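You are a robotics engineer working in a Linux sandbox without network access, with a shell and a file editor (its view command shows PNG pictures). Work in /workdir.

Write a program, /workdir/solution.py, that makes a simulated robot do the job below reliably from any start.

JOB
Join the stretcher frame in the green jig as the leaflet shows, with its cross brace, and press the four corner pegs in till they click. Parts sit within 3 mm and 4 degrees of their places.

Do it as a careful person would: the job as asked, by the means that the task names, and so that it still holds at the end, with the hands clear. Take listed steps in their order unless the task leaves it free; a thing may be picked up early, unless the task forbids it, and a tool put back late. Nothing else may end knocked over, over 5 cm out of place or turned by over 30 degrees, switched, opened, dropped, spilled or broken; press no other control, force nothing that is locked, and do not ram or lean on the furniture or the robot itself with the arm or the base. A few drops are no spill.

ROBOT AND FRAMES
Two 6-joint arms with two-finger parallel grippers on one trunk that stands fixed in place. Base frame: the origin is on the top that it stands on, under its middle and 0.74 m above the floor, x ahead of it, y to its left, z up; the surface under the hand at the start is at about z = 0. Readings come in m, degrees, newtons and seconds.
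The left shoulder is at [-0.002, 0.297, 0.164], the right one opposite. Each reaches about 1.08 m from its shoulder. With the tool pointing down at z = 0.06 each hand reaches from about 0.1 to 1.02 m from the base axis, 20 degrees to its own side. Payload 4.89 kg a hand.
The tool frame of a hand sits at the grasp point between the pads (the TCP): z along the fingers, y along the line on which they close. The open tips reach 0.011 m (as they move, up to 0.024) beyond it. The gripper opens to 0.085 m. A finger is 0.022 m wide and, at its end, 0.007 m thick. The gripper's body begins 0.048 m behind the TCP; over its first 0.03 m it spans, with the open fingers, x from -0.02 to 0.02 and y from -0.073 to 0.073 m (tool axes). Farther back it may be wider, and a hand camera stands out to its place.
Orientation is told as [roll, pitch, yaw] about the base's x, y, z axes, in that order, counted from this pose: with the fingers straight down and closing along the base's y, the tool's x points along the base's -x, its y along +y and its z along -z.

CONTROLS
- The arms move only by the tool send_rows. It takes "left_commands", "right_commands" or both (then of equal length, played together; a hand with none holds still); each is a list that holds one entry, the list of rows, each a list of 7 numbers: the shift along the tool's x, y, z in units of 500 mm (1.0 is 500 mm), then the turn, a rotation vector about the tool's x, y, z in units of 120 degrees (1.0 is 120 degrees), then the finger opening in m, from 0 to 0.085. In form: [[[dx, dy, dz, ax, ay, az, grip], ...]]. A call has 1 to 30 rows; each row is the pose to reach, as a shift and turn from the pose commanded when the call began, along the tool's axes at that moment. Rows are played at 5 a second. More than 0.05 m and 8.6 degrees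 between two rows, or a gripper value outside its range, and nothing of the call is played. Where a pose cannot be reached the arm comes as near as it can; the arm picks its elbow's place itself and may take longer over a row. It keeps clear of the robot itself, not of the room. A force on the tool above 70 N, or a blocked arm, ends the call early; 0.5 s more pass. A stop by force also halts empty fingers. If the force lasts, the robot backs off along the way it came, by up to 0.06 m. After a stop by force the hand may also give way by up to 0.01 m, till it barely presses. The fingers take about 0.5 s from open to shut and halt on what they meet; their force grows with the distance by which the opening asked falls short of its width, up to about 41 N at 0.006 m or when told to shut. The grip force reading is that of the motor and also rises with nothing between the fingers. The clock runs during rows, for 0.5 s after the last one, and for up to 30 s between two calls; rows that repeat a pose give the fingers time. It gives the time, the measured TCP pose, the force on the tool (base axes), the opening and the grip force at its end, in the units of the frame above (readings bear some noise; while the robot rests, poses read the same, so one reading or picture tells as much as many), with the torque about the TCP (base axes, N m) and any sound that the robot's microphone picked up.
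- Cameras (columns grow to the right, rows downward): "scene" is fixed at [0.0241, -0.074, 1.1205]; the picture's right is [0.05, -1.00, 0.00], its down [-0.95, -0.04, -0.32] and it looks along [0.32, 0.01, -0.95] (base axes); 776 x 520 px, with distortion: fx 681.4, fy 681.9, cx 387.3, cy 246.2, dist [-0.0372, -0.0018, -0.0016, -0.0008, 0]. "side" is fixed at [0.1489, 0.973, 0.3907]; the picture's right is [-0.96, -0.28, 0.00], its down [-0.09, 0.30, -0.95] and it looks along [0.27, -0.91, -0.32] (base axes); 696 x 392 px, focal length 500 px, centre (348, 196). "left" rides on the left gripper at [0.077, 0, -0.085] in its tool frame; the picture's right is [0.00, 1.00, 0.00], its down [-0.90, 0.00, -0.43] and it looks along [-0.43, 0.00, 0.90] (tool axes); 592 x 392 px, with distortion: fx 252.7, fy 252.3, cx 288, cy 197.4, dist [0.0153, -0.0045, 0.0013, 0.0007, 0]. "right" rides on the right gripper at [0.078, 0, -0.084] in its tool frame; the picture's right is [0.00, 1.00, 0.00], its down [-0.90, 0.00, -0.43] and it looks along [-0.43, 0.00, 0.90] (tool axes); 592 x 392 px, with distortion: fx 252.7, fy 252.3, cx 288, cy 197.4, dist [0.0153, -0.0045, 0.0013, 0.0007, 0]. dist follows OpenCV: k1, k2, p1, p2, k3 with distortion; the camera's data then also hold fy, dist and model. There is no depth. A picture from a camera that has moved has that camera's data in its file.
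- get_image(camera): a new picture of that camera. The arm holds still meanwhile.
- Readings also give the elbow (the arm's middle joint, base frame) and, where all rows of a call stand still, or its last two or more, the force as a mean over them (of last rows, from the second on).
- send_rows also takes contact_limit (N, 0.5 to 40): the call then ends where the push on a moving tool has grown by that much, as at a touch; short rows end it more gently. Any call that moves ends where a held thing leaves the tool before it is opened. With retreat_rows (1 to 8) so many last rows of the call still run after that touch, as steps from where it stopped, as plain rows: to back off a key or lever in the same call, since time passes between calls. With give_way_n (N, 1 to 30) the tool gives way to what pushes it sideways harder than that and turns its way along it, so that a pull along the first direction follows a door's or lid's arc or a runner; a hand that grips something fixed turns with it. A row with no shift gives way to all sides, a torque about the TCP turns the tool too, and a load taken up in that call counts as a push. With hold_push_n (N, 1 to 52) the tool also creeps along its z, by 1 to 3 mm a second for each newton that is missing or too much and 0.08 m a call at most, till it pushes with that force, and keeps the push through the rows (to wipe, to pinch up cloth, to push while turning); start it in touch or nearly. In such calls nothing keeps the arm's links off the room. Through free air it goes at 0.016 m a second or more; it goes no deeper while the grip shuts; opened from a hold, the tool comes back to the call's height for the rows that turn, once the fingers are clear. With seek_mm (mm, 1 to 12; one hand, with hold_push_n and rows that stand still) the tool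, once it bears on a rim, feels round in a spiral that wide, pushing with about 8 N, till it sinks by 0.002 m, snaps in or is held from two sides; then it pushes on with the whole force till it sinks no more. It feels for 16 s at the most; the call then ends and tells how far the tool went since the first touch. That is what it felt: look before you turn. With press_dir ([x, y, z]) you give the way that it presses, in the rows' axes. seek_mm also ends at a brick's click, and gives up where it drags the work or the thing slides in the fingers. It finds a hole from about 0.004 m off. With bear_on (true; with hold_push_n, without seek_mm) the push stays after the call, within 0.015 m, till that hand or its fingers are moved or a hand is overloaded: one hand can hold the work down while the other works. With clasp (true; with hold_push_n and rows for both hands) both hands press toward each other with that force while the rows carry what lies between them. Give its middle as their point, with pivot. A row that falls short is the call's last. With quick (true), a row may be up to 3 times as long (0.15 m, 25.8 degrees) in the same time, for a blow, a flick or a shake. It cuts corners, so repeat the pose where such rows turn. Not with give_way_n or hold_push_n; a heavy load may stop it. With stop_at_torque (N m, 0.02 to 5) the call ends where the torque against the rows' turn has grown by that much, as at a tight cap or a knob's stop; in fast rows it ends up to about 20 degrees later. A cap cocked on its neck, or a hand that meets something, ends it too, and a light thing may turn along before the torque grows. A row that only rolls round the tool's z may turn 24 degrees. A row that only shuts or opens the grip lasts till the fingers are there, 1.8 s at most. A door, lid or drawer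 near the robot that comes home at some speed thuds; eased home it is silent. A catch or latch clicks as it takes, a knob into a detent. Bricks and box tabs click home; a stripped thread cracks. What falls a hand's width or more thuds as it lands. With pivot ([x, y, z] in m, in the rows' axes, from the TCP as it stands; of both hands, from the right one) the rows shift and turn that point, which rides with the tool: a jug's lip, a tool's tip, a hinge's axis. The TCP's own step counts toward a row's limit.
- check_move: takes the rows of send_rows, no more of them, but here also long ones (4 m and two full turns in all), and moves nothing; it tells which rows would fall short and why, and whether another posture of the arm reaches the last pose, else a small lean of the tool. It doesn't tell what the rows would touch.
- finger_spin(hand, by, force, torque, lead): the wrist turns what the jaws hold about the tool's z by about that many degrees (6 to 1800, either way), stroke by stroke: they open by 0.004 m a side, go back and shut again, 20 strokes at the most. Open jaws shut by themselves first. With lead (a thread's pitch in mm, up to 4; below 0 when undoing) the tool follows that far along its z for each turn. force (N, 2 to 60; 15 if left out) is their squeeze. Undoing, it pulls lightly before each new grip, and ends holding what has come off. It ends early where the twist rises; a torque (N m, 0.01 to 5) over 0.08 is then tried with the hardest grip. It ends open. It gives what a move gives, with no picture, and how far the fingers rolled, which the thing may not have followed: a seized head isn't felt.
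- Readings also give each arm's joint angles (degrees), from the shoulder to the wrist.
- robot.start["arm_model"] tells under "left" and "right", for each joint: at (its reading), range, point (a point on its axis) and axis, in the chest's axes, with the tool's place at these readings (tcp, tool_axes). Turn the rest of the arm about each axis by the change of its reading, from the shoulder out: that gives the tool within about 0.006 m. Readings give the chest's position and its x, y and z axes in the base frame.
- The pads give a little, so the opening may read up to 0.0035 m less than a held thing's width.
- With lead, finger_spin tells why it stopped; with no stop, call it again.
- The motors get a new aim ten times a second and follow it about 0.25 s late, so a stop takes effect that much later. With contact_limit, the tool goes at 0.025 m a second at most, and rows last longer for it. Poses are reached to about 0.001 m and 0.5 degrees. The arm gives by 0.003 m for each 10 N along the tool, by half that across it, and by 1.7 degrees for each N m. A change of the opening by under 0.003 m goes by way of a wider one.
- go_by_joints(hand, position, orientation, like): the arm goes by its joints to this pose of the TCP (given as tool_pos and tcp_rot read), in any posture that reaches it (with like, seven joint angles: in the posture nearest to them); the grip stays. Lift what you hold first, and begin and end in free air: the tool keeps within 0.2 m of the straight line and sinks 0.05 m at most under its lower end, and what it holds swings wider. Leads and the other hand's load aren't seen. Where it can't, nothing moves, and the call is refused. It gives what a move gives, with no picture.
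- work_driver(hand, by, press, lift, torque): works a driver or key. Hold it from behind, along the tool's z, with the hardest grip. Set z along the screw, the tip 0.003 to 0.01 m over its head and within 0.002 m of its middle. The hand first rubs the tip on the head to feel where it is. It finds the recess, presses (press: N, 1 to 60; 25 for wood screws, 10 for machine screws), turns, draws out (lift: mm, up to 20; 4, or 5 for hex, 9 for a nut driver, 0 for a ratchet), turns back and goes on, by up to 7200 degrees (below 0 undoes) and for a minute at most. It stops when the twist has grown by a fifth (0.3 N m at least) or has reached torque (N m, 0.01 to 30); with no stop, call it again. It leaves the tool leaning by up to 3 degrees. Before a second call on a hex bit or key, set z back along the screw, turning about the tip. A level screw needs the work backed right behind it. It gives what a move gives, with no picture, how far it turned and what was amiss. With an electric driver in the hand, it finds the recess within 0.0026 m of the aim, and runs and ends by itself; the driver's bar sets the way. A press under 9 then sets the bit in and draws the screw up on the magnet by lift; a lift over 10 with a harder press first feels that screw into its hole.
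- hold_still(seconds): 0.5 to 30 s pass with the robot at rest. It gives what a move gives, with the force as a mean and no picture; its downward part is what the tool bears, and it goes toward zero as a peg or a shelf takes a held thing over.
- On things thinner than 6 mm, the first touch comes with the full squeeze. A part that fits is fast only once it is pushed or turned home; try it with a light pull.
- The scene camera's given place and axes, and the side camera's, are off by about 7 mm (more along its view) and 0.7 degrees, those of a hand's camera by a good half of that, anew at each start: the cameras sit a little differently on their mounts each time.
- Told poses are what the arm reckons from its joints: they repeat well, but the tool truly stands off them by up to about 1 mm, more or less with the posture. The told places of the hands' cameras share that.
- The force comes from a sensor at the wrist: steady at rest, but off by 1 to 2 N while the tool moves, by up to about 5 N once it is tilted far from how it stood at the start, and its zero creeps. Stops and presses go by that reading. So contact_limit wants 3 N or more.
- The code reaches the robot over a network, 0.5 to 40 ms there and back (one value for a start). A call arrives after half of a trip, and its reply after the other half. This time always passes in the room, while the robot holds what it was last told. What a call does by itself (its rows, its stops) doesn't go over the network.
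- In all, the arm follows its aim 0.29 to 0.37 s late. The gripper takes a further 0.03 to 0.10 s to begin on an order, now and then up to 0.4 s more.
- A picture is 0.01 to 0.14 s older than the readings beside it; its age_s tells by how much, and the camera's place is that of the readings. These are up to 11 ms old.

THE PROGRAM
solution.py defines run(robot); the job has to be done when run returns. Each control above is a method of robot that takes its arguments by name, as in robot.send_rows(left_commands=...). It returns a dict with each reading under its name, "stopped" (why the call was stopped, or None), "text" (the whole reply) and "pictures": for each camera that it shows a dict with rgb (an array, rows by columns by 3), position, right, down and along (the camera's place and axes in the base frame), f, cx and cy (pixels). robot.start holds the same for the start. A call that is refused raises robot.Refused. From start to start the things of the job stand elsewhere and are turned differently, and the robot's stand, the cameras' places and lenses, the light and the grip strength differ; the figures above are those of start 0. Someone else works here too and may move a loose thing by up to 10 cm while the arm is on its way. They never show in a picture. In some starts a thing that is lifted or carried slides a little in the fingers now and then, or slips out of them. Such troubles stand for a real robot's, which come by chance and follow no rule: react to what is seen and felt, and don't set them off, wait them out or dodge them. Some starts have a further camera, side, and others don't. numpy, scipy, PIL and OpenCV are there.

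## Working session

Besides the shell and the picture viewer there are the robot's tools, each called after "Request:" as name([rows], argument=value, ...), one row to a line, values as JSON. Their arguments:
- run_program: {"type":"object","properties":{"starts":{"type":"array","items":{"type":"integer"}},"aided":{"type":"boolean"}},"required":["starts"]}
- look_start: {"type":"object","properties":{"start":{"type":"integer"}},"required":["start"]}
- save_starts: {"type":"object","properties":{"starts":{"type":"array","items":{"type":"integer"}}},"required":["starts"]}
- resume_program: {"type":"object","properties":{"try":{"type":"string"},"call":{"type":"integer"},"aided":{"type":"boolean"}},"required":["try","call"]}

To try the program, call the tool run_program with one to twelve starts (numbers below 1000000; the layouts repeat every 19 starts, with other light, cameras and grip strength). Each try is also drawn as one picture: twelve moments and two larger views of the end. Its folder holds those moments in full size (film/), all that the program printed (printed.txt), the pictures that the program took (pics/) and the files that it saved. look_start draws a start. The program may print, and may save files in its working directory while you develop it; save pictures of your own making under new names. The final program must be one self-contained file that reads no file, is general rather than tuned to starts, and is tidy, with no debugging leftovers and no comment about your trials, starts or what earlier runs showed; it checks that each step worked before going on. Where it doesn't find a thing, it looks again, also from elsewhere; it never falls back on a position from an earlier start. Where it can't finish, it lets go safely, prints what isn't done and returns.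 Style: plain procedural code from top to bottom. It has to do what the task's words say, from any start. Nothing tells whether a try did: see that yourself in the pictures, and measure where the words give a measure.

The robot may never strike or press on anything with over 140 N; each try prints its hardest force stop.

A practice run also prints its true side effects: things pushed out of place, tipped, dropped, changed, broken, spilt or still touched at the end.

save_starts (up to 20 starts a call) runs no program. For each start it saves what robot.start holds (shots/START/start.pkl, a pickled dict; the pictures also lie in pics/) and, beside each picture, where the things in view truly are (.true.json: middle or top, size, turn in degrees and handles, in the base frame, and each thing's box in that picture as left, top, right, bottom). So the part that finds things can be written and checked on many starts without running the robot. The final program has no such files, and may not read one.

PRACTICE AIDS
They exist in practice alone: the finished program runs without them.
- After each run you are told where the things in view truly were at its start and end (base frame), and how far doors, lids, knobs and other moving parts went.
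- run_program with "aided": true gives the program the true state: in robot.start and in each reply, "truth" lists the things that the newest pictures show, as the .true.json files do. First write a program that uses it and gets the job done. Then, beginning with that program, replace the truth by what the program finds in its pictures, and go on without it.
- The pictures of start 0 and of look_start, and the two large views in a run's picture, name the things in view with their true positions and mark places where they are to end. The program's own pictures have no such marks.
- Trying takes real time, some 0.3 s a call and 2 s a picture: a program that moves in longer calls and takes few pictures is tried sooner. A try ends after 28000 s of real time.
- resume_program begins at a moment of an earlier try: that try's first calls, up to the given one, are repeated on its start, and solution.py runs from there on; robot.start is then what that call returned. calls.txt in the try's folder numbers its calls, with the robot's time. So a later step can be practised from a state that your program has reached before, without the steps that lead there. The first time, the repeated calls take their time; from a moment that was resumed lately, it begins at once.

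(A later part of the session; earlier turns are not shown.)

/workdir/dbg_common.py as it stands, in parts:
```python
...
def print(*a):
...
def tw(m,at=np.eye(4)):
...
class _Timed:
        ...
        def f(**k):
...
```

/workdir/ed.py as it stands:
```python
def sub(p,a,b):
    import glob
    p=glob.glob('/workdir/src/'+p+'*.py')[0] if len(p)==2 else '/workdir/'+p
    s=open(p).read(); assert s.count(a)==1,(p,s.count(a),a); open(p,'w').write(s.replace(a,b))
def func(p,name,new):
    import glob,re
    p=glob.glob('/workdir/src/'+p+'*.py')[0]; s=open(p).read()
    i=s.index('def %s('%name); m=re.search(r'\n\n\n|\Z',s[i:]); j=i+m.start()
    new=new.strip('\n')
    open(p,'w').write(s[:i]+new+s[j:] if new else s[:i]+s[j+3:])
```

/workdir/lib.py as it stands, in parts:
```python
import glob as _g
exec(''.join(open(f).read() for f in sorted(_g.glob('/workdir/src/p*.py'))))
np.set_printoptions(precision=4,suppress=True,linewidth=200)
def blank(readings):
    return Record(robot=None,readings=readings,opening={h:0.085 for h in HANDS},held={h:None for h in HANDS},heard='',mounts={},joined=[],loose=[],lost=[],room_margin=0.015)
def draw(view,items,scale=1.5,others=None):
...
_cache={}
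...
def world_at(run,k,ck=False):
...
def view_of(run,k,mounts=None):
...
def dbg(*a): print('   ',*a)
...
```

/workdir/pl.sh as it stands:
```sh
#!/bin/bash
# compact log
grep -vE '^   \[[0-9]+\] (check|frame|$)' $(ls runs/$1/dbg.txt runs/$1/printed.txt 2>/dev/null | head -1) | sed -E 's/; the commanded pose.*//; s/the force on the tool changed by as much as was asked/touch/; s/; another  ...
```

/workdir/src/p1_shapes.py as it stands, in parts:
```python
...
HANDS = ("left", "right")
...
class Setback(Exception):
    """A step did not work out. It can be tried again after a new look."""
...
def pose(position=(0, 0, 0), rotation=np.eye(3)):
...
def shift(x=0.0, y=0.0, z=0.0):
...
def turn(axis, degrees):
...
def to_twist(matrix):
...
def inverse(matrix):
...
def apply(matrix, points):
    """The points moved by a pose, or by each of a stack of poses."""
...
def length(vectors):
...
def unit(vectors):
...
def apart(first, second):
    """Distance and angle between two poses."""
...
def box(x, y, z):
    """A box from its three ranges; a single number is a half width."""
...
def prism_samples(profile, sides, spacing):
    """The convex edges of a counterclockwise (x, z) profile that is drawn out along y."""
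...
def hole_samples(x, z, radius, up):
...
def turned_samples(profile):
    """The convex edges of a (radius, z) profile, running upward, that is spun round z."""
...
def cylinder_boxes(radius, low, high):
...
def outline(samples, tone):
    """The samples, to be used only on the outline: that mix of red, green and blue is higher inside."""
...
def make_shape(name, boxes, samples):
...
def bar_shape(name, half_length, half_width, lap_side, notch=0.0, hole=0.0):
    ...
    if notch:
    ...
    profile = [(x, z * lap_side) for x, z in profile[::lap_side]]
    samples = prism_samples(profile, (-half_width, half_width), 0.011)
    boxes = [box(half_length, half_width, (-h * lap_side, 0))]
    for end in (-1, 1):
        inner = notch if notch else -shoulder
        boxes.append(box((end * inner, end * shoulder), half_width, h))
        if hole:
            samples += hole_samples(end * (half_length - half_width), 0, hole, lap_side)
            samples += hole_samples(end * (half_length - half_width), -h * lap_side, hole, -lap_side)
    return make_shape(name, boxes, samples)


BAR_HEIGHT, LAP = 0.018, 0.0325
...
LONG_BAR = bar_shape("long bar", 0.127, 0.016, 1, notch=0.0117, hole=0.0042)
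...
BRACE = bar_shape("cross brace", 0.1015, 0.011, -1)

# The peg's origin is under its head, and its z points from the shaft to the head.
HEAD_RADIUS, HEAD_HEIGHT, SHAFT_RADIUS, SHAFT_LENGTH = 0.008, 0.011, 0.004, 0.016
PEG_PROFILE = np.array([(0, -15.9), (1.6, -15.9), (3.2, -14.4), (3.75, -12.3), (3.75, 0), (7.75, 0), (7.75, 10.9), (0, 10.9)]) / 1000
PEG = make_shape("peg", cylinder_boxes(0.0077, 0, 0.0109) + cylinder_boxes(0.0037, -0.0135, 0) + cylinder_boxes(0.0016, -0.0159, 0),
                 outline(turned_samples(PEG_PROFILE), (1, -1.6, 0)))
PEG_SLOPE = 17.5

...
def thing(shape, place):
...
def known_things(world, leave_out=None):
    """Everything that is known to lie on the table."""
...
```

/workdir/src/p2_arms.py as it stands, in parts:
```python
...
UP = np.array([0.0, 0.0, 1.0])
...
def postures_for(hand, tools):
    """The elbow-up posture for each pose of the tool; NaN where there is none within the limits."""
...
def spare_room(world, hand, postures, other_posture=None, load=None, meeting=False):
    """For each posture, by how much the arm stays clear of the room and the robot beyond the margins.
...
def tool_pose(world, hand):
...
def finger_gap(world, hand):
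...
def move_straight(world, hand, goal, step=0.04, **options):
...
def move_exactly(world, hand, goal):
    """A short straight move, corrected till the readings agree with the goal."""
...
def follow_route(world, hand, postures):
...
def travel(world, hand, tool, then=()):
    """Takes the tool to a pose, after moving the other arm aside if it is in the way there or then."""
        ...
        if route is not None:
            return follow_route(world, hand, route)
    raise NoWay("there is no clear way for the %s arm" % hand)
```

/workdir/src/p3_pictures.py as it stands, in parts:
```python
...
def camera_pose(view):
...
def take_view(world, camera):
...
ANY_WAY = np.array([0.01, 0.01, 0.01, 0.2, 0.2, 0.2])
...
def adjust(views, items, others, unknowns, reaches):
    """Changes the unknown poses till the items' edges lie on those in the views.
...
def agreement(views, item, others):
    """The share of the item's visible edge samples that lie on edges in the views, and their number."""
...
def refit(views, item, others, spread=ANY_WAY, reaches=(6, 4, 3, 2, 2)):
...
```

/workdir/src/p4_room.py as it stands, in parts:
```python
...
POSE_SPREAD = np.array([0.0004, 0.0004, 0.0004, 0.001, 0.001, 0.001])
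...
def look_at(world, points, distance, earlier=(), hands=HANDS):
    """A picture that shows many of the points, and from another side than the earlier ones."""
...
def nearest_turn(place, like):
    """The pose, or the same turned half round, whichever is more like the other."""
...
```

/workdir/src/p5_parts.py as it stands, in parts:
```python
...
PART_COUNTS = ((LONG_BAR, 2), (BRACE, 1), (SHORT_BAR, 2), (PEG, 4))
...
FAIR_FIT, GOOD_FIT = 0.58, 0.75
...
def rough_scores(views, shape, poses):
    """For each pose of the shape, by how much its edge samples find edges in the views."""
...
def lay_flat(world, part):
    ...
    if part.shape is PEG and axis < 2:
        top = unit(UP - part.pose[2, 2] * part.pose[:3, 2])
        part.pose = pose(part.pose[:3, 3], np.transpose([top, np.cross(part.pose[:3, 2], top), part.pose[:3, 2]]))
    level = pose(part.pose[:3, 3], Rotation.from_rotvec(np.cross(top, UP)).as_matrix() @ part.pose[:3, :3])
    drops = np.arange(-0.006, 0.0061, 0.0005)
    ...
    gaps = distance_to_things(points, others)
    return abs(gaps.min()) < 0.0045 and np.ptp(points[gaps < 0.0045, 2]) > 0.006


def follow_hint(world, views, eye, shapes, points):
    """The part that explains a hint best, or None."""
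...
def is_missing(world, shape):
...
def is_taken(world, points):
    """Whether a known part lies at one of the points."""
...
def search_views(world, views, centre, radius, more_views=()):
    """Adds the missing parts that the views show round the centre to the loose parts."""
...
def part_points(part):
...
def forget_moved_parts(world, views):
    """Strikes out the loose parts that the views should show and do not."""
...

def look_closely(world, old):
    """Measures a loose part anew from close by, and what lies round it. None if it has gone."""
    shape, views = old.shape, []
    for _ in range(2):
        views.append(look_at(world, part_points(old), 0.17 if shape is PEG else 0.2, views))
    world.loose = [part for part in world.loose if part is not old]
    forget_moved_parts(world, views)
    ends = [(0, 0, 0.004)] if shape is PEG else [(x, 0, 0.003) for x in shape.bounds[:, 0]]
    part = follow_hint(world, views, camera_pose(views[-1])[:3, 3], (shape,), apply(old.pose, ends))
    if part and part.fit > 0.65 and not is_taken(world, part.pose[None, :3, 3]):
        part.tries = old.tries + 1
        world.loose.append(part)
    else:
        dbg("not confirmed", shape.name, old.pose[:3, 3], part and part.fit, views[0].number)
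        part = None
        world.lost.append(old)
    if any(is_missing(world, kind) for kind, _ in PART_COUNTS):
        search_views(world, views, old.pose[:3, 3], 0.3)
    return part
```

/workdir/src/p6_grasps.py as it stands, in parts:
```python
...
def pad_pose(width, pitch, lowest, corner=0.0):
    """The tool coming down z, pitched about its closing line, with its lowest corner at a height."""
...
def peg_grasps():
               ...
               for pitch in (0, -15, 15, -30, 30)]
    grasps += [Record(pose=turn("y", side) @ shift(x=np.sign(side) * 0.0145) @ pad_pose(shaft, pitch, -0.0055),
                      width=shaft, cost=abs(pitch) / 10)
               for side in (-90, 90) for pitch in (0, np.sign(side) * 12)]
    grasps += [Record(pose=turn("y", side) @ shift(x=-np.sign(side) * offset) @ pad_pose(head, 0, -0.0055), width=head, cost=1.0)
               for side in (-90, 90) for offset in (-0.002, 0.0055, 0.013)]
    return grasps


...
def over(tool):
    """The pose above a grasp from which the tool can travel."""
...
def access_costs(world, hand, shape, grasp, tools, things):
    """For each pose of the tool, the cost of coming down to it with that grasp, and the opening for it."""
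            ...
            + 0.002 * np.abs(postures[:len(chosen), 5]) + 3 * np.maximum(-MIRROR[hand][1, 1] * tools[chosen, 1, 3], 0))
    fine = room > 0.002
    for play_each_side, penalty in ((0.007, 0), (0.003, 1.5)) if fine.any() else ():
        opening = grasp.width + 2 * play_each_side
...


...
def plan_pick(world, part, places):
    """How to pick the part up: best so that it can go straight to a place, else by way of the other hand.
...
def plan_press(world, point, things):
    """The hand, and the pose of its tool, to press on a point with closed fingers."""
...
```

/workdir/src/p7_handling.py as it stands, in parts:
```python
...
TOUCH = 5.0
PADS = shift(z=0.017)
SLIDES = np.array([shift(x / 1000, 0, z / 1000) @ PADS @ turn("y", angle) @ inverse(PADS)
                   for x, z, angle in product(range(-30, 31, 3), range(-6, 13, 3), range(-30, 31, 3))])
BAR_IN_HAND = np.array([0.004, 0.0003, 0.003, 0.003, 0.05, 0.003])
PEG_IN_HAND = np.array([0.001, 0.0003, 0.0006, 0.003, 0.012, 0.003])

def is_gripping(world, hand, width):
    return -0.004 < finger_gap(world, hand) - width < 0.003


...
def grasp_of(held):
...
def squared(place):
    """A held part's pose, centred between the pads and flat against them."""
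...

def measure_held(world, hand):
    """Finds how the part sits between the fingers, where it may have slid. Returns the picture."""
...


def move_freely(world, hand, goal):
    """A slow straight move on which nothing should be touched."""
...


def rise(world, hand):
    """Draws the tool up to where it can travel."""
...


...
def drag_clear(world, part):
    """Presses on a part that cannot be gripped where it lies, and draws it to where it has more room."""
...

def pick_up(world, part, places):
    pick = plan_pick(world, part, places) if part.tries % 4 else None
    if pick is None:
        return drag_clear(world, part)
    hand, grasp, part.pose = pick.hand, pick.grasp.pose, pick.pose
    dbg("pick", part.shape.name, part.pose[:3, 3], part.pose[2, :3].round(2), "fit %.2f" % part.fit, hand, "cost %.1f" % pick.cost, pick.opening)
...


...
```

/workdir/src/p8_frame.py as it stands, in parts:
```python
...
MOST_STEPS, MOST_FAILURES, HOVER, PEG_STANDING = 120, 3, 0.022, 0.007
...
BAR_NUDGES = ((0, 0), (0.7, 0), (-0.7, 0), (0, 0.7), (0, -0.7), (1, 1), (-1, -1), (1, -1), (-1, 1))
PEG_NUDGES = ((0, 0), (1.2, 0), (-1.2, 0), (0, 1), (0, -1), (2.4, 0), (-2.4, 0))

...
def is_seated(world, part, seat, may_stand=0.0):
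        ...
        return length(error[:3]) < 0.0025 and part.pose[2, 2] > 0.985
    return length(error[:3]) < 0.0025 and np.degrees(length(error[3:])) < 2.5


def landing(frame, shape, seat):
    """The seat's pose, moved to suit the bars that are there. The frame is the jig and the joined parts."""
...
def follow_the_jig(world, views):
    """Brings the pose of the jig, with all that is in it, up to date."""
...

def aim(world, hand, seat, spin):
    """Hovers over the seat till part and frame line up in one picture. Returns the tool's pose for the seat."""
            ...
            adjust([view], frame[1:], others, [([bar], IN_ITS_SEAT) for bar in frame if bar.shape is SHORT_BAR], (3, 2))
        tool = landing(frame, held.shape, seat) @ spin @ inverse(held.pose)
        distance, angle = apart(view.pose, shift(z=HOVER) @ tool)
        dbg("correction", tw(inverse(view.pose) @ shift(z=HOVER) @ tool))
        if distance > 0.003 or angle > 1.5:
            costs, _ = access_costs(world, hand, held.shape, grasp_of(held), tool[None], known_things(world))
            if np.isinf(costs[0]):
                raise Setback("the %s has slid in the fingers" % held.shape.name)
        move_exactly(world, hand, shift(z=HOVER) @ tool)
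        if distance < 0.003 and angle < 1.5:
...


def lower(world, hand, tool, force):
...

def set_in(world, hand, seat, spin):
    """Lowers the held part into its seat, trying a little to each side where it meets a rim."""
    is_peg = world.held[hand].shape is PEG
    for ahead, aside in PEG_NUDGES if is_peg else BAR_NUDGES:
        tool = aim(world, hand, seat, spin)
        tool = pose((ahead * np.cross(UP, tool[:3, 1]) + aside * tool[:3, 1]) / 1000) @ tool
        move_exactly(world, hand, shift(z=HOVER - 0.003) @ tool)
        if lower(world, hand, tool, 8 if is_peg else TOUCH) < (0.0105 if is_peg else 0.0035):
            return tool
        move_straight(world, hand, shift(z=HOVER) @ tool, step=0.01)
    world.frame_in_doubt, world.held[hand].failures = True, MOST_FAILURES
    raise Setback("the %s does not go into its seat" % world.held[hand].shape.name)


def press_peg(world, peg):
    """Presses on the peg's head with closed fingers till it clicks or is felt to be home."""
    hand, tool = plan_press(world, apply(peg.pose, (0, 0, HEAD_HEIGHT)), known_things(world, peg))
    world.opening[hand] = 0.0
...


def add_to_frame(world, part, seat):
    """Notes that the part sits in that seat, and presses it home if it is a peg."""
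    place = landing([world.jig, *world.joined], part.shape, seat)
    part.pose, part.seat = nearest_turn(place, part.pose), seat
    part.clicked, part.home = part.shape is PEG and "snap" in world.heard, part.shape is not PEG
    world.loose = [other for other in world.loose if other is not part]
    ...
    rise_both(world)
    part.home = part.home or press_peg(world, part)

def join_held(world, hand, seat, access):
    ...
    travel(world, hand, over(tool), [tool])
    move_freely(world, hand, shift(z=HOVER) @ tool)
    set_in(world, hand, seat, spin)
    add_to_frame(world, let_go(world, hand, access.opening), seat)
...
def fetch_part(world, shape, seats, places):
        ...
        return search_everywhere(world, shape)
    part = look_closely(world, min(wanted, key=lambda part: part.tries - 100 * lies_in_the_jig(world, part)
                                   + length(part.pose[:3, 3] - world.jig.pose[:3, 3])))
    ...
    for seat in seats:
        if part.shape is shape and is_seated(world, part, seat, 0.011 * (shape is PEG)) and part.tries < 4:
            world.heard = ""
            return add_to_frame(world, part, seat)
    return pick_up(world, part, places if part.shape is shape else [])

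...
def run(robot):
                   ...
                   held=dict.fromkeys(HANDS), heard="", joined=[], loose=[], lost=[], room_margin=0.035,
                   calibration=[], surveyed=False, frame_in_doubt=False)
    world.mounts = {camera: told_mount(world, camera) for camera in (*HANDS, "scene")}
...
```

```bash
cd /workdir && cat > tmp/e2.py <<'E'
import sys; sys.path.insert(0,'/workdir')
from ed import *
sub('p1','(7.75, 0), (7.75, 10.9), (0, 10.9)','(7.7, 0), (7.7, 10.8), (0, 10.8)')
sub('p1','''PEG = make_shape("peg", cylinder_boxes(0.0077, 0, 0.0109) + cylinder_boxes(0.0037, -0.0135, 0) + cylinder_boxes(0.0016, -0.0159, 0),
                 outline(turned_samples(PEG_PROFILE), (1, -1.6, 0)))
PEG_SLOPE = 17.5''','''PEG = make_shape("peg", cylinder_boxes(0.0077, 0, 0.0108) + cylinder_boxes(0.0037, -0.013, 0) + [box(0.001, 0.001, (-0.0159, 0))],
                 outline(turned_samples(PEG_PROFILE), (1, -1.6, 0)))
PEG.surface = PEG.samples[:, 0]''')
sub('p1','''# The peg's origin is under its head, and its z points from the shaft to the head.
HEAD_RADIUS, HEAD_HEIGHT, SHAFT_RADIUS, SHAFT_LENGTH = 0.008, 0.011, 0.004, 0.016''','''# The peg's origin is under its head, and its z points from the shaft to the head. It lies either
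# level on its head or at a slope on rim and tip.
HEAD_RADIUS, HEAD_HEIGHT, SHAFT_RADIUS, SHAFT_LENGTH, PEG_SLOPE = 0.008, 0.011, 0.004, 0.016, 17.5''')
sub('p1','''    samples = prism_samples(profile, (-half_width, half_width), 0.011)
''','''    samples, dense = (prism_samples(profile, (-half_width, half_width), spacing) for spacing in (0.011, 0.005))
''')
sub('p1','''        if hole:
            samples += hole_samples(end * (half_length - half_width), 0, hole, lap_side)
            samples += hole_samples(end * (half_length - half_width), -h * lap_side, hole, -lap_side)
    return make_shape(name, boxes, samples)''','''        for z, up in ((0, lap_side), (-h * lap_side, -lap_side)) if hole else ():
            holes += hole_samples(end * (half_length - half_width), z, hole, up)
    shape = make_shape(name, boxes, samples + holes)
    shape.close_up = make_shape(name, boxes, dense + holes)
    return shape''')
sub('p1','''    boxes = [box(half_length, half_width, (-h * lap_side, 0))]
''','''    boxes, holes = [box(half_length, half_width, (-h * lap_side, 0))], []
''')
sub('p1','PEG.surface = PEG.samples[:, 0]','PEG.surface, PEG.close_up = PEG.samples[:, 0], PEG')
# lying pegs
sub('p5','''        top = unit(UP - part.pose[2, 2] * part.pose[:3, 2])
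        part.pose = pose(part.pose[:3, 3], np.transpose([top, np.cross(part.pose[:3, 2], top), part.pose[:3, 2]]))
''','''        part.pose = part.pose @ turn("z", np.degrees(np.arctan2(part.pose[2, 1], part.pose[2, 0])))
        top = (part.pose @ turn("y", -PEG_SLOPE * (part.pose[2, 2] > 0.15)))[:3, 0]
''')
sub('p5','''    return abs(gaps.min()) < 0.0045 and np.ptp(points[gaps < 0.0045, 2]) > 0.006''','''    return abs(gaps.min()) < 0.0045 and (part.shape is PEG or np.ptp(points[gaps < 0.0045, 2]) > 0.006)''')
func('p5','look_closely','''
def look_closely(world, old):
    """Measures a loose part anew from close by, and what lies round it. None if it has gone."""
    shape, views, part = old.shape, [], None
    ends = apply(old.pose, [(0, 0, 0.004)] if shape is PEG else [(x, 0, 0.003) for x in shape.bounds[:, 0]])
    world.loose = [other for other in world.loose if other is not old]
    world.lost.append(old)
    while len(views) < 2 or (part and part.fit < GOOD_FIT and len(views) < 4):
        views.append(look_at(world, part_points(old), 0.17 if shape is PEG else 0.2, views))
        part = follow_hint(world, views, camera_pose(views[-1])[:3, 3], (shape,), ends)
    forget_moved_parts(world, views)
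    if part and not is_taken(world, part.pose[None, :3, 3]):
        part.tries = old.tries + 1
        world.loose.append(part)
        world.lost = [other for other in world.lost if other is not old]
    else:
        dbg("not confirmed", shape.name, old.pose[:3, 3], part and part.fit, views[0].number)
        part = None
    if any(is_missing(world, kind) for kind, _ in PART_COUNTS):
        search_views(world, views, old.pose[:3, 3], 0.3)
    return part
''')
sub('p6','''    grasps += [Record(pose=turn("y", side) @ shift(x=np.sign(side) * 0.0145) @ pad_pose(shaft, pitch, -0.0055),
                      width=shaft, cost=abs(pitch) / 10)
               for side in (-90, 90) for pitch in (0, np.sign(side) * 12)]
    grasps += [Record(pose=turn("y", side) @ shift(x=-np.sign(side) * offset) @ pad_pose(head, 0, -0.0055), width=head, cost=1.0)
               for side in (-90, 90) for offset in (-0.002, 0.0055, 0.013)]
''','''    for side, slope in product((-1, 1), (0, PEG_SLOPE)):
        lying = turn("y", side * (90 - slope))
        grasps += [Record(pose=lying @ shift(x=side * (0.0145 + slope / 15000)) @ pad_pose(shaft, side * pitch, -0.0055),
                          width=shaft, cost=pitch / 10) for pitch in (0, 12)]
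        grasps += [Record(pose=lying @ shift(x=-side * offset) @ pad_pose(head, 0, -0.0055), width=head, cost=1.0)
                   for offset in (-0.002, 0.0055, 0.013)]
''')
E
python tmp/e2.py; cat > tmp/seat1.py <<'E'
from lib import *
import lib,glob,os,re
def hyps(views,w,part):
    others=known_things(w,part); out=[]; L=part.shape.bounds[1,0]
    for a,b in ((0,0),(0.009,0),(0,0.009),(0.009,0.009)):
        t=thing(part.shape,part.pose@shift(z=(a+b)/2)@turn('y',np.degrees((a-b)/2/L)))
        s,n=refit(views,t,others,ANY_WAY*0.2,(4,3,2,2))
        seat=w.jig.pose@part.seat; e=apply(inverse(seat)@nearest_turn(t.pose,seat),[(-L,0,0),(L,0,0)])[:,2]*1000
        out.append((s,*e))
    return np.array(out)
for r in ('015_start15','015_start1','015_start9','015_start18'):
    ks=sorted({int(m) for m in re.findall(r'\] check (\d+)',open('runs/%s/printed.txt'%r).read())})
    for k in ks:
        w=world_at(r,k+1); views=[view_of(r,k),view_of(r,k+1)]; follow_the_jig(w,views)
        frame=[w.jig,*w.joined]; adjust(views,frame,frame+w.loose,[([v],POSE_SPREAD*2) for v in views],(3,2))
        for p in w.joined:
            if p.shape is PEG: continue
            h=hyps(views,w,p); b=h[:,0].argmax()
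            if p.shape is BRACE or np.abs(h[b,1:]).max()>1.5: print(r,k,p.shape.name,h[:,0].round(2),'first',h[0,1:].round(1),'best',h[b,1:].round(1))
E
python tmp/seat1.py
```

```text
015_start15 42 cross brace [0.87 0.91 0.85 0.93] first [ 0.5 -1.5] best [ 9.3 10.3]
015_start15 49 cross brace [0.85 0.85 0.87 0.92] first [ 2.3 -2. ] best [10.6  9.9]
015_start15 57 long bar [0.94 0.82 0.95 0.75] first [-0.7  0.7] best [-1.3  2.4]
015_start15 57 cross brace [0.87 0.91 0.88 0.95] first [ 0.9 -1.9] best [9.8 9.6]
015_start15 64 cross brace [0.9  0.92 0.91 0.94] first [ 2.3 -2. ] best [10.3  9.8]
015_start15 71 cross brace [0.9  0.89 0.93 0.95] first [ 3.6 -2. ] best [10.8  9.7]
015_start15 78 cross brace [0.9  0.9  0.89 0.95] first [ 2.2 -1.9] best [10.6  9.2]
015_start15 84 cross brace [0.91 0.86 0.92 0.86] first [4.4 0.1] best [10.5  0. ]
015_start15 84 short bar [0.88 0.77 0.88 0.78] first [ 2.8 -0.2] best [ 2.8 -0.2]
015_start15 93 cross brace [0.9  0.91 0.91 0.91] first [ 0.2 -0.5] best [0.3 7.4]
015_start15 104 cross brace [0.9  0.91 0.9  0.91] first [ 0.3 -0.3] best [7.4 8.5]
015_start1 43 cross brace [0.92 0.9  0.91 0.94] first [ 0.3 -0.6] best [9.9 8.7]
015_start1 50 cross brace [0.87 0.87 0.87 0.87] first [ 0.4 -0.7] best [ 0.5 -0.4]
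015_start1 57 long bar [0.92 0.93 0.77 0.61] first [-1.   1.2] best [-1.   1.9]
015_start1 57 cross brace [0.91 0.88 0.88 0.89] first [ 0.2 -0.3] best [ 0.2 -0.3]
015_start1 64 cross brace [0.93 0.9  0.92 0.92] first [ 0.3 -0.2] best [ 0.3 -0.2]
015_start1 71 cross brace [0.9  0.91 0.9  0.89] first [ 0. -0.] best [-0.1  8.2]
015_start1 78 long bar [0.93 0.95 0.91 0.76] first [-2.  3.] best [0.7 1.7]
015_start1 78 cross brace [0.89 0.89 0.89 0.87] first [-0.2  1.3] best [5.6 0.2]
015_start1 78 short bar [0.97 0.98 0.91 0.89] first [-0.   1.5] best [0.1 2.5]
015_start1 85 cross brace [0.92 0.92 0.92 0.92] first [-0.  0.] best [0.4 0. ]
015_start9 42 cross brace [0.94 0.9  0.94 0.88] first [ 0.4 -1.3] best [ 0.4 -1.3]
015_start9 49 cross brace [0.92 0.92 0.91 0.88] first [-0.  -0.2] best [-0.  -0.2]
015_start9 56 cross brace [0.93 0.91 0.91 0.89] first [ 0.1 -1. ] best [ 0.1 -1. ]
015_start9 63 cross brace [0.94 0.91 0.9  0.89] first [-0.3 -0.1] best [-0.3 -0.1]
015_start9 74 cross brace [0.92 0.9  0.92 0.89] first [ 0.6 -1. ] best [ 0.6 -1. ]
015_start9 81 cross brace [0.97 0.91 0.94 0.9 ] first [ 0.2 -0.8] best [ 0.2 -0.8]
015_start9 88 cross brace [0.94 0.91 0.94 0.89] first [ 0.3 -0.4] best [1.6 0. ]
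015_start18 40 cross brace [0.94 0.93 0.92 0.92] first [ 0.3 -0.6] best [ 0.3 -0.6]
015_start18 47 cross brace [0.92 0.92 0.92 0.93] first [ 0.1 -0.2] best [0.6 0.8]
015_start18 54 cross brace [0.9  0.91 0.9  0.89] first [-0.2  0.8] best [8.3 0.7]
015_start18 61 cross brace [0.92 0.94 0.92 0.92] first [-0.2  0.3] best [7.7 0.5]
015_start18 68 cross brace [0.93 0.93 0.92 0.91] first [ 0.4 -0.4] best [ 0.9 -0.3]
015_start18 75 cross brace [0.93 0.94 0.93 0.91] first [-0.4  0.5] best [8.  0.3]
015_start18 82 cross brace [0.91 0.92 0.9  0.89] first [ 0.4 -0.3] best [1.7 0.2]
```

```bash
cd /workdir && cat > tmp/e3.py <<'E'
import sys; sys.path.insert(0,'/workdir')
from ed import *
func('p7','measure_held','''
def fit_in_hand(views, held):
    """Fits the part from where it sat and from where it may have slid to. Returns (share, pose, has slid)."""
    views = [Record(**{**vars(view), "pose": np.eye(4)}) for view in views]
    slid, fits = SLIDES @ squared(held.pose), []
    for guess in [squared(held.pose), *slid[np.argsort(-rough_scores(views, held.shape.close_up, slid))[:4]]]:
        part, pads = thing(held.shape.close_up, guess), Record(pose=PADS)
        adjust(views, [part], [], [([pads, part], PEG_IN_HAND if held.shape is PEG else BAR_IN_HAND)], (6, 4, 3, 2, 2))
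        share, count = agreement(views, part, [])
        distance, angle = apart(inverse(PADS) @ part.pose @ inverse(held.pose) @ PADS, np.eye(4))
        fits.append((share * count / (count + 3) + 0.05 * (not fits), part.pose, distance > 0.002 or angle > 2))
    dbg("held", [v.number for v in views], np.round([f[0] for f in fits], 2), count, tw(max(fits, key=lambda fit: fit[0])[1] @ inverse(held.pose), PADS))
    return max(fits, key=lambda fit: fit[0])


def measure_held(world, hand):
    """Finds how the part sits between the fingers. Returns the picture.

    Edges behind the part can mimic a slide, so in doubt a second picture is taken from a little aside.
    """
    held, view = world.held[hand], take_view(world, hand)
    if not is_gripping(world, hand, held.width):
        raise Setback("the %s has slipped" % held.shape.name)
    share, place, has_slid = fit_in_hand([view], held)
    if has_slid or share < 0.6:
        tools = view.pose @ np.array([shift(x, y, -0.03) for x, y in product((-0.012, 0.012), repeat=2)])
        move_freely(world, hand, tools[spare_room(world, hand, postures_for(hand, tools), meeting=True).argmax()])
        share, place, _ = fit_in_hand([view, take_view(world, hand)], held)
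        move_freely(world, hand, view.pose)
    if share < 0.5:
        raise Setback("the %s cannot be made out between the fingers" % held.shape.name)
    held.pose = place
    return view
''')
s=open('/workdir/src/p7_handling.py').read()
i=s.index('def move_freely'); j=s.index('def rise(')
mf=s[i:j]; s=s[:i]+s[j:]; s=s.replace('def is_gripping',mf+'def is_gripping'); s=s.replace('range(-6, 13, 3)','range(-9, 13, 3)')
open('/workdir/src/p7_handling.py','w').write(s)
func('p8','press_peg','''
def press_home(world, part):
    """Presses on the part with closed fingers. Tells whether it clicks or is felt to be all the way down."""
    is_peg = part.shape is PEG
    top = (0, 0, HEAD_HEIGHT) if is_peg else (0.03 * (part.shape is LONG_BAR), 0, BAR_HEIGHT / 2)
    hand, tool = plan_press(world, apply(part.pose, top), known_things(world, part))
    world.opening[hand] = 0.0
    travel(world, hand, over(tool), [tool])
    move_exactly(world, hand, shift(z=0.016 if is_peg else HOVER) @ tool)
    for force in PEG_FORCES if is_peg else (TOUCH,):
        world.heard = ""
        height = lower(world, hand, shift(z=-0.008) @ tool, force) - 0.008
        part.clicked = is_peg and (part.clicked or "snap" in world.heard)
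        is_down = -0.003 < height < (0.0005 if is_peg else 0.0016)
        if part.clicked or (is_down and force != PEG_FORCES[0]):
            break
        move_straight(world, hand, shift(z=height + 0.006) @ tool)
    rise(world, hand)
    return part.clicked or is_down
''')
sub('p8','''PEG_NUDGES =''','''PEG_FORCES = (14, 19, 26)
PEG_NUDGES =''')
sub('p8','''    """Notes that the part sits in that seat, and presses it home if it is a peg."""''','''    """Notes that the part sits in that seat, and presses it home."""''')
sub('p8','''part.shape is PEG and "snap" in world.heard, part.shape is not PEG''','''part.shape is PEG and "snap" in world.heard, False''')
sub('p8','''    part.home = part.home or press_peg(world, part)''','''    part.home = press_home(world, part)''')
sub('p8','''np.degrees(length(error[3:])) < 2.5''','''np.degrees(length(error[3:] * (0.5, 1, 1))) < 2.5''')
sub('p8','''0.011 * (shape is PEG)) and part.tries < 4:''','''0.011 * (shape is PEG)) and part.tries % 4 in (1, 2):''')
sub('p8','''    return pick_up(world, part, places if part.shape is shape else [])''','''    due_to_drag = part.tries % 4 == 0 and not lies_in_the_jig(world, part)
    pick = None if due_to_drag else plan_pick(world, part, places if part.shape is shape else [])
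    return pick_up(world, part, pick) if pick else drag_clear(world, part)''')
sub('p7','''def pick_up(world, part, places):
    pick = plan_pick(world, part, places) if part.tries % 4 else None
    if pick is None:
        return drag_clear(world, part)
''','''def pick_up(world, part, pick):
''')
sub('p2','''            return follow_route(world, hand, route)
    raise NoWay''','''            return follow_route(world, hand, route)
    world.refused[hand].append(postures[-1])
    raise NoWay''')
sub('p6','''    fine = room > 0.002
''','''    for refused in world.refused[hand]:
        base += 3 * (np.abs(postures[:len(chosen)] - refused).max(axis=1) < 20)
    fine = room > 0.002
''')
sub('p8','''calibration=[], surveyed''','''refused={hand: [] for hand in HANDS}, calibration=[], surveyed''')
sub('lib.py','''lost=[],room_margin''','''lost=[],refused={h:[] for h in HANDS},room_margin''')
E
python tmp/e3.py; cat > tmp/held1.py <<'E'
from lib import *
import lib,glob,os,re
lib.dbg=lambda *a:None
runs=[os.path.basename(d) for d in sorted(glob.glob('/workdir/runs/015_start*'))]
S={}
for r in runs:
    txt=open('runs/%s/printed.txt'%r).read()
    for k in [int(m) for m in re.findall(r'\] held (\d+)',txt)]:
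        v=view_of(r,k); w=world_at(r,k); h=w.held[v.camera]
        t=time.time(); s,p,sl=fit_in_hand([v],h); t=time.time()-t
        S.setdefault(h.shape.name,[]).append((s,sl,*np.abs(to_twist(inverse(PADS)@p@inverse(h.pose)@PADS)[[0,2,4]])*(1000,1000,57.3),t))
        if sl or s<0.6: print(r,k,h.shape.name,'%.2f'%s,sl,tw(p@inverse(h.pose),PADS),'gap',round(finger_gap(w,v.camera),4))
    lib._cache.clear()
for n,a in S.items(): a=np.array(a); print(n,len(a),np.percentile(a[:,0],(5,25,50)).round(2),np.median(a[:,2:],axis=0).round(2))
E
python tmp/held1.py
```

```text
015_start1 63 peg 0.78 True mm [-0.3  0.4 -2.7] deg [-0.1 20.7  0. ] gap 0.0159
015_start1 70 peg 0.74 True mm [ 0.   0.  -2.7] deg [ 0.  17.7  0. ] gap 0.0157
015_start1 77 peg 0.71 True mm [ 9.4 -0.  -9.1] deg [  0.  -26.8   0. ] gap 0.0159
015_start11 33 long bar 0.99 True mm [0.2 0.1 1. ] deg [-0.   3.4 -0. ] gap 0.032
015_start11 51 cross brace 0.78 True mm [-1.9 -0.   1.1] deg [ 0.1  2.4 -0.2] gap 0.022
015_start11 82 peg 0.84 True mm [ 0.3  0.5 -3.1] deg [-0.  21.2  0. ] gap 0.0156
015_start11 89 peg 0.73 True mm [ 3.2  0.1 -2.7] deg [-0.  -9.3  0. ] gap 0.0156
015_start13 42 cross brace 0.48 True mm [27.5 -0.1  9.5] deg [-0.1 30.   0.5] gap 0.0
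015_start13 50 cross brace 0.45 True mm [27.9 -0.3  7.1] deg [-0.1 16.1 -0.2] gap 0.0
015_start15 35 cross brace 0.77 True mm [2.6 0.1 4.5] deg [0.  6.3 0. ] gap 0.022
015_start15 39 cross brace 0.82 True mm [ 0.7  0.2 -1.9] deg [0.  1.1 0.1] gap 0.022
015_start15 40 cross brace 0.77 True mm [-5.8 -0.  -3.6] deg [  0. -10.  -0.] gap 0.022
015_start15 55 short bar 0.96 True mm [-0.2 -0.1  2.4] deg [-0.   1.5  0. ] gap 0.032
015_start15 63 peg 0.61 True mm [-3.2  0.3  2.8] deg [-0.1 21.  -0. ] gap 0.0158
015_start15 70 peg 0.73 True mm [10.3  0.  -9. ] deg [  0.  -29.9   0. ] gap 0.0155
015_start15 77 peg 0.70 True mm [-2.7  0.1  2.9] deg [-0.  15.3 -0. ] gap 0.0158
015_start16 51 short bar 0.93 True mm [-0.1 -0.1 -2.7] deg [-0.  -2.8 -0. ] gap 0.032
015_start16 52 short bar 0.93 True mm [-0.4  0.  -1.4] deg [-0.  -2.1 -0. ] gap 0.032
015_start16 67 peg 0.81 True mm [ 0.3  0.2 -2.9] deg [-0. 24.  0.] gap 0.0159
015_start16 74 peg 0.81 True mm [ 0.6  0.6 -3.2] deg [-0.1 21.2  0. ] gap 0.0159
015_start17 35 cross brace 0.94 True mm [-0.3  0.1  0.7] deg [ 0.   2.4 -0. ] gap 0.0219
015_start17 64 peg 0.67 True mm [-3.3  0.   2.7] deg [-0.  21.1 -0. ] gap 0.0156
015_start17 71 peg 0.74 True mm [-3.3  0.2  2.8] deg [-0. 18.  0.] gap 0.0159
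015_start18 60 peg 0.71 True mm [ 0.2 -0.3 -2.8] deg [ 0.  20.8 -0. ] gap 0.0158
015_start2 24 long bar 1.01 True mm [ 0.  -0.2  0.6] deg [-0.   2.4 -0. ] gap 0.032
015_start2 61 peg 0.62 True mm [-3.1  0.1  2.9] deg [-0.  21.1 -0. ] gap 0.0158
015_start2 68 peg 0.65 True mm [ 0.3  0.4 -3.1] deg [-0.1 24.1  0. ] gap 0.0158
015_start2 78 peg 0.90 True mm [-0.2 -0.5  0.1] deg [-0.4 -0.3 45. ] gap 0.0158
015_start2 79 peg 0.71 True mm [-2.8 -0.1  0.2] deg [-0.  23.8  0. ] gap 0.0158
015_start3 35 cross brace 0.88 True mm [-0.3  0.3  3.6] deg [-0.   1.6  0.1] gap 0.022
015_start3 36 cross brace 0.86 True mm [-2.2  0.  -0.1] deg [-0.   3.8  0. ] gap 0.022
015_start3 59 peg 0.79 True mm [-0. -0. -3.] deg [ 0.  23.9 -0. ] gap 0.0155
015_start3 68 peg 0.78 True mm [-5.9  0.1  5.9] deg [-0.  18.1 -0. ] gap 0.0161
015_start3 69 peg 0.77 True mm [ 9.2  0.1 -3. ] deg [  0.  -17.8   0. ] gap 0.0161
015_start3 89 peg 0.80 True mm [ 9.4  0.3 -9. ] deg [ -0.  -29.8   0. ] gap 0.0161
015_start3 99 peg 0.81 True mm [-0.1  0.3 -0.2] deg [0.1 3.2 0.3] gap 0.0155
015_start5 34 cross brace 0.91 True mm [ 0.2 -0.1 -3.6] deg [-0.3 -4.   0.2] gap 0.0218
015_start8 56 peg 0.79 True mm [ 0.2 -0.1 -2.7] deg [ 0.  20.9 -0. ] gap 0.0156
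015_start8 63 peg 0.70 True mm [-0.4  0.2 -2.7] deg [-0.  20.6  0. ] gap 0.016
015_start8 77 peg 0.75 True mm [ 9.7  0.2 -8.7] deg [  0.  -27.1   0. ] gap 0.016
015_start9 62 peg 0.74 True mm [-0.1  0.1 -2.6] deg [-0.  20.6  0. ] gap 0.0159
015_start9 68 peg 0.62 True mm [-12.1   0.6  11.9] deg [ -0.2 -21.2   0. ] gap 0.0075
long bar 52 [0.87 0.93 0.95] [0.11 0.15 0.19 0.23]
cross brace 41 [0.67 0.86 0.91] [0.52 0.77 1.17 0.16]
short bar 48 [0.77 0.93 0.96] [0.14 0.37 0.58 0.19]
peg 96 [0.65 0.75 0.83] [0.17 0.22 0.19 0.14]
```

```bash
cd /workdir && cat > tmp/e4.py <<'E'
import sys; sys.path.insert(0,'/workdir')
from ed import *
func('p7','fit_in_hand','''
def fit_in_hand(view, held):
    """Fits the part from where it sat and from where it may have slid to. Returns the best share and pose."""
    shape, slid, fits = held.shape.close_up, view.pose @ SLIDES @ squared(held.pose), []
    for guess in [view.pose @ squared(held.pose), *slid[np.argsort(-rough_scores([view], shape, slid))[:4]]]:
        part, pads = thing(shape, guess), Record(pose=view.pose @ PADS)
        adjust([view], [part], [], [([pads, part], PEG_IN_HAND if shape is PEG else BAR_IN_HAND)], (6, 4, 3, 2, 2))
        share, count = agreement([view], part, [])
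        fits.append((share * count / (count + 3) + (0 if fits else 0.05), inverse(view.pose) @ part.pose))
    dbg("held", view.number, np.round([f[0] for f in fits], 2), count, tw(max(fits, key=lambda fit: fit[0])[1] @ inverse(held.pose), PADS))
    return max(fits, key=lambda fit: fit[0])
''')
func('p7','measure_held','''
def measure_held(world, hand):
    """Finds how the part sits between the fingers, and returns a picture from where the tool stands.

    Edges behind the part can mimic a slide, so one counts only if it shows from a little aside too.
    """
    held, start = world.held[hand], tool_pose(world, hand)
    asides = start @ np.array([shift(x, y, -0.03) for x, y in product((-0.012, 0.012), repeat=2)])
    asides = asides[np.argsort(-spare_room(world, hand, postures_for(hand, asides), meeting=True))]
    views, places = [], [squared(held.pose)]
    for aside in asides:
        views.append(take_view(world, hand))
        if not is_gripping(world, hand, held.width):
            raise Setback("the %s has slipped" % held.shape.name)
        share, place = fit_in_hand(views[-1], held)
        changes = [apart(inverse(place) @ PADS, inverse(other) @ PADS) for other in places]
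        if share > (0.6 if len(views) == 1 else 0.5) and any(distance < 0.0025 and angle < 3 for distance, angle in changes):
            held.pose = place
            if len(views) > 1:
                move_freely(world, hand, start)
            return views[0]
        places.append(place)
        move_freely(world, hand, aside if len(views) < len(asides) else start)
    raise Setback("the %s cannot be made out between the fingers" % held.shape.name)
''')
func('p8','set_in','''
def set_in(world, hand, seat, spin):
    """Lowers the held part into its seat, trying a little to each side where it meets a rim."""
    held = world.held[hand]
    for ahead, aside in PEG_NUDGES if held.shape is PEG else BAR_NUDGES:
        measure_held(world, hand)
        move_freely(world, hand, shift(z=HOVER) @ tool_for(world, hand, world.jig.pose @ seat @ spin))
        tool = aim(world, hand, seat, spin)
        tool = pose((ahead * np.cross(UP, tool[:3, 1]) + aside * tool[:3, 1]) / 1000) @ tool
        move_exactly(world, hand, shift(z=HOVER - 0.003) @ tool)
        force, may_stand = (8, 0.0105) if held.shape is PEG else (TOUCH, 0.0035)
        if lower(world, hand, tool, force) < may_stand:
            return
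        rise(world, hand)
    world.frame_in_doubt, held.failures = True, MOST_FAILURES
    raise Setback("the %s does not go into its seat" % held.shape.name)
''')
sub('p8','''def aim(world''','''def tool_for(world, hand, place):
    """The tool's pose that brings the held part to the place, provided that there is room for it."""
    held = world.held[hand]
    tool = place @ inverse(held.pose)
    if np.isinf(access_costs(world, hand, held.shape, grasp_of(held), tool[None], known_things(world))[0][0]):
        raise Setback("the %s has slid in the fingers" % held.shape.name)
    return tool


def aim(world''')
sub('p8','''        tool = landing(frame, held.shape, seat) @ spin @ inverse(held.pose)
''','''        tool = tool_for(world, hand, landing(frame, held.shape, seat) @ spin)
''')
sub('p8','''        if distance > 0.003 or angle > 1.5:
            costs, _ = access_costs(world, hand, held.shape, grasp_of(held), tool[None], known_things(world))
            if np.isinf(costs[0]):
                raise Setback("the %s has slid in the fingers" % held.shape.name)
''','')
sub('p8','''    move_freely(world, hand, shift(z=HOVER) @ tool)
    set_in(''','''    set_in(''')
E
python tmp/e4.py; cat > tmp/held2.py <<'E'
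from lib import *
import lib,glob,os,re
lib.dbg=lambda *a:None
runs=[os.path.basename(d) for d in sorted(glob.glob('/workdir/runs/015_start*'))]
priors=[np.array([0.004, 0.0003, 0.003, 0.003, 0.05, 0.003]),np.array([0.002, 0.0003, 0.001, 0.003, 0.015, 0.003]),np.array([0.0015, 0.0003, 0.0006, 0.003, 0.008, 0.003])]
for r in runs:
    txt=open('runs/%s/printed.txt'%r).read(); seqs=[]
    for k in [int(m) for m in re.findall(r'\] held (\d+)',txt)]:
        v=view_of(r,k); w=world_at(r,k); h=w.held[v.camera]
        if h.shape is PEG or finger_gap(w,v.camera)<0.01: continue
        if seqs and seqs[-1][-1][0].number==k-1 and seqs[-1][-1][0].camera==v.camera: seqs[-1].append((v,h))
        else: seqs.append([(v,h)])
    for q in seqs:
        out=[];mx=0
        for pr in priors:
            lib.BAR_IN_HAND=pr; h=Record(**vars(q[0][1])); P0=h.pose; o=[]
            for v,_ in q:
                s,h.pose=fit_in_hand(v,h); t=to_twist(inverse(PADS)@h.pose@inverse(P0)@PADS); o.append('%.2f %4.1f %4.1f'%(s,t[2]*1000,t[4]*57.3)); mx=max(mx,abs(t[4]*57.3))
            out.append(' | '.join(o))
        if mx>1.8: print(r[4:],q[0][0].number,h.shape.name); print('   '+'\n   '.join(out))
    lib._cache.clear()
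E
python tmp/held2.py
```

```text
start11 32 long bar
   0.92 -0.1 -0.2 | 0.99  0.9  3.2 | 0.95  0.9  3.2
   0.92 -0.1 -0.2 | 0.99  0.9  3.1 | 0.95  0.9  3.2
   0.92 -0.1 -0.2 | 0.94  0.9  3.1 | 0.95  0.9  3.2
start11 51 cross brace
   0.78  1.1  2.4 | 0.89 -0.2  2.8 | 0.91 -0.5  2.8 | 0.86 -0.7  2.9
   0.75  1.5  0.7 | 0.87  0.0  1.5 | 0.91 -0.6  2.0 | 0.85 -0.9  2.4
   0.69 -0.4 -2.8 | 0.62 -0.9 -2.6 | 0.73 -1.4 -2.4 | 0.79 -1.4  0.8
start15 34 cross brace
   0.93  0.5 -0.1 | 0.77  5.0  6.1
   0.93  0.4 -0.1 | 0.77  5.1  6.1
   0.93  0.4 -0.1 | 0.77  5.2  6.1
start15 91 cross brace
   0.96  1.8  1.4 | 0.96  2.2  2.2
   0.96  0.5  0.2 | 0.95  0.7  0.6
   0.96  0.3  0.0 | 0.95  0.3  0.2
start16 50 short bar
   0.68  1.2 -0.6 | 0.96 -0.1 -1.5 | 0.97 -0.4 -1.9 | 0.97 -0.7 -2.3
   0.69  0.4 -0.3 | 0.96  0.5 -0.6 | 0.95  0.4 -0.7 | 0.96  0.3 -0.9
   0.69  0.2 -0.1 | 0.94  0.5 -0.3 | 0.95  0.5 -0.4 | 0.95  0.6 -0.5
start17 34 cross brace
   0.97 -0.8 -1.9 | 0.94  0.0  0.4 | 0.93  0.4  0.9
   0.97  0.2 -0.8 | 0.95 -0.2 -0.1 | 0.94 -0.2  0.3
   0.96  0.4 -0.4 | 0.95 -0.0 -0.1 | 0.94 -0.2  0.1
start2 23 long bar
   0.95 -0.3 -0.3 | 1.01  0.1  2.1 | 0.99  0.2  2.1
   0.94 -0.3 -0.3 | 1.01  0.1  2.1 | 0.99  0.2  2.1
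   0.94 -0.3 -0.3 | 1.00  0.1  1.9 | 0.99  0.2  2.1
start3 34 cross brace
   0.88  0.3  1.2 | 0.91  4.3  2.4 | 0.91  5.6  2.8 | 0.94  6.0  4.6 | 0.95  7.0  6.1
   0.89 -0.1  0.2 | 0.82  6.3  3.2 | 0.90  8.4  6.5 | 0.89  6.0  6.4 | 0.94  6.4  6.4
   0.89 -0.1  0.1 | 0.83  6.1  3.1 | 0.90  8.5  6.2 | 0.88  5.7  6.2 | 0.94  5.9  6.1
start5 34 cross brace
   0.91 -3.6 -4.0 | 0.92 -0.9 -1.2
   0.91 -2.6 -3.1 | 0.89 -2.2 -3.1
   0.91 -2.8 -3.1 | 0.90 -2.5 -3.1
```

```bash
cd /workdir && python - <<'E'
from ed import *
sub('p7','BAR_IN_HAND = np.array([0.004, 0.0003, 0.003, 0.003, 0.05, 0.003])','BAR_IN_HAND = np.array([0.002, 0.0003, 0.001, 0.003, 0.015, 0.003])')
E
./pl.sh 015_start13 150 | sed -n '28,80p' | grep -v '^== ck'; ls runs/015_start13; grep -n -i -E 'thud|left the|slip' runs/015_start13/calls.txt | cut -c1-260 | head
```

```text
 [249] held 28 [0.93 0.85 0.8 0.77] 38 mm [0.4 0.1 0.1] deg [ 0. 0.2 -0. ]
 [249] correction mm [ 0.2 0.6 -0.5] deg [-0.2 -0. 0.1]
 [259] lowered [-0.3 -0.2 -0.3] [-0.5, 0.6, 1.4] [-0.31, -0.09, -0.02] stopped in row 10 None
 [286] pick cross brace [0.2968 0.5173 0.017 ] [0.1 0.27 0.96] fit 0.87 left cost 0.5 0.036
 [293] hover 0.94 42 mm [0.3 0.6 0.3] deg [-0. -0.1 -0.1]
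 [305] held 34 [0.86 0.76 0.79 0.75] 12 mm [0.6 0.3 0.3] deg [-0.2 0.7 0.2]
 [305] place left [0. 0. 0.009] cost 0.1 0.036 [[ 34. 1. 136. 137. 90. 34.]]
PLAY left 40 short by [ 0.2301 82.3729] joints [-6.2, -11.9, 0.0, 136.1, 118.6, 87.6, 75.8] other [ -8. -12. 104. 92. 90. -0.] 
 stopped in row 8 (left hand): the held thing left the tool
Setback: the left arm was stopped: stopped in row 8 (left hand): the held thing left the tool
The cross brace has left the fingers.
 [336] found cross brace [0.3849 0.3837 0.023 ] [0. 0. 1.] 0.99
 [336] searched for cross brace [0.3855 0.3211 0.0895] found
 [346] pick cross brace [0.3852 0.3836 0.023 ] [ 0. -0. 1.] fit 0.88 left cost 0.3 0.036
 [352] hover 0.99 42 mm [-0. 0.4 -0. ] deg [ 0. -0. 0.1]
 [363] held 42 [0.19 0.44 0.44 0.45] 18 mm [31. -0. 7.] deg [-0.1 30. 0.5]
Setback: the cross brace cannot be made out between the fingers.
The cross brace has left the fingers.
 [383] found cross brace [0.3932 0.3814 0.023 ] [-0. -0. 1.] 0.88
 [383] searched for cross brace [0.3847 0.3837 0.0888] found
 [394] pick cross brace [0.3934 0.3815 0.023 ] [-0. 0. 1.] fit 0.96 left cost 0.3 0.036
 [401] hover 1.00 42 mm [-0.1 0.3 0. ] deg [-0. -0. -0.1]
 [412] held 50 [0.25 0.41 0.4 0.42] 16 mm [30.4 -0.2 5.8] deg [-0.1 16.3 -0.1]
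Setback: the cross brace cannot be made out between the fingers.
The cross brace has left the fingers.
 [432] found cross brace [0.3814 0.3878 0.023 ] [0. 0. 1.] 0.98
 [432] searched for cross brace [0.3936 0.3813 0.0886] found
real 598 {'get_image': (55, 72), 'check_move': (52, 43), 'send_rows': (143, 411), 'hold_still': (3, 5)} 21:09:06
cpu 44.770330830999995 pics 55
Traceback (most recent call last):
 File "solution.py", line 1955, in run
 try: _run(_Timed(robot))
 ~~~~^^^^^^^^^^^^^^^
 File "solution.py", line 1851, in run
 ck(world) # dbg(
 ~~~~~~~~~~^^^^^^^
calls.txt
film
film.png
log2.pkl
pics
printed.txt
solution.py
```

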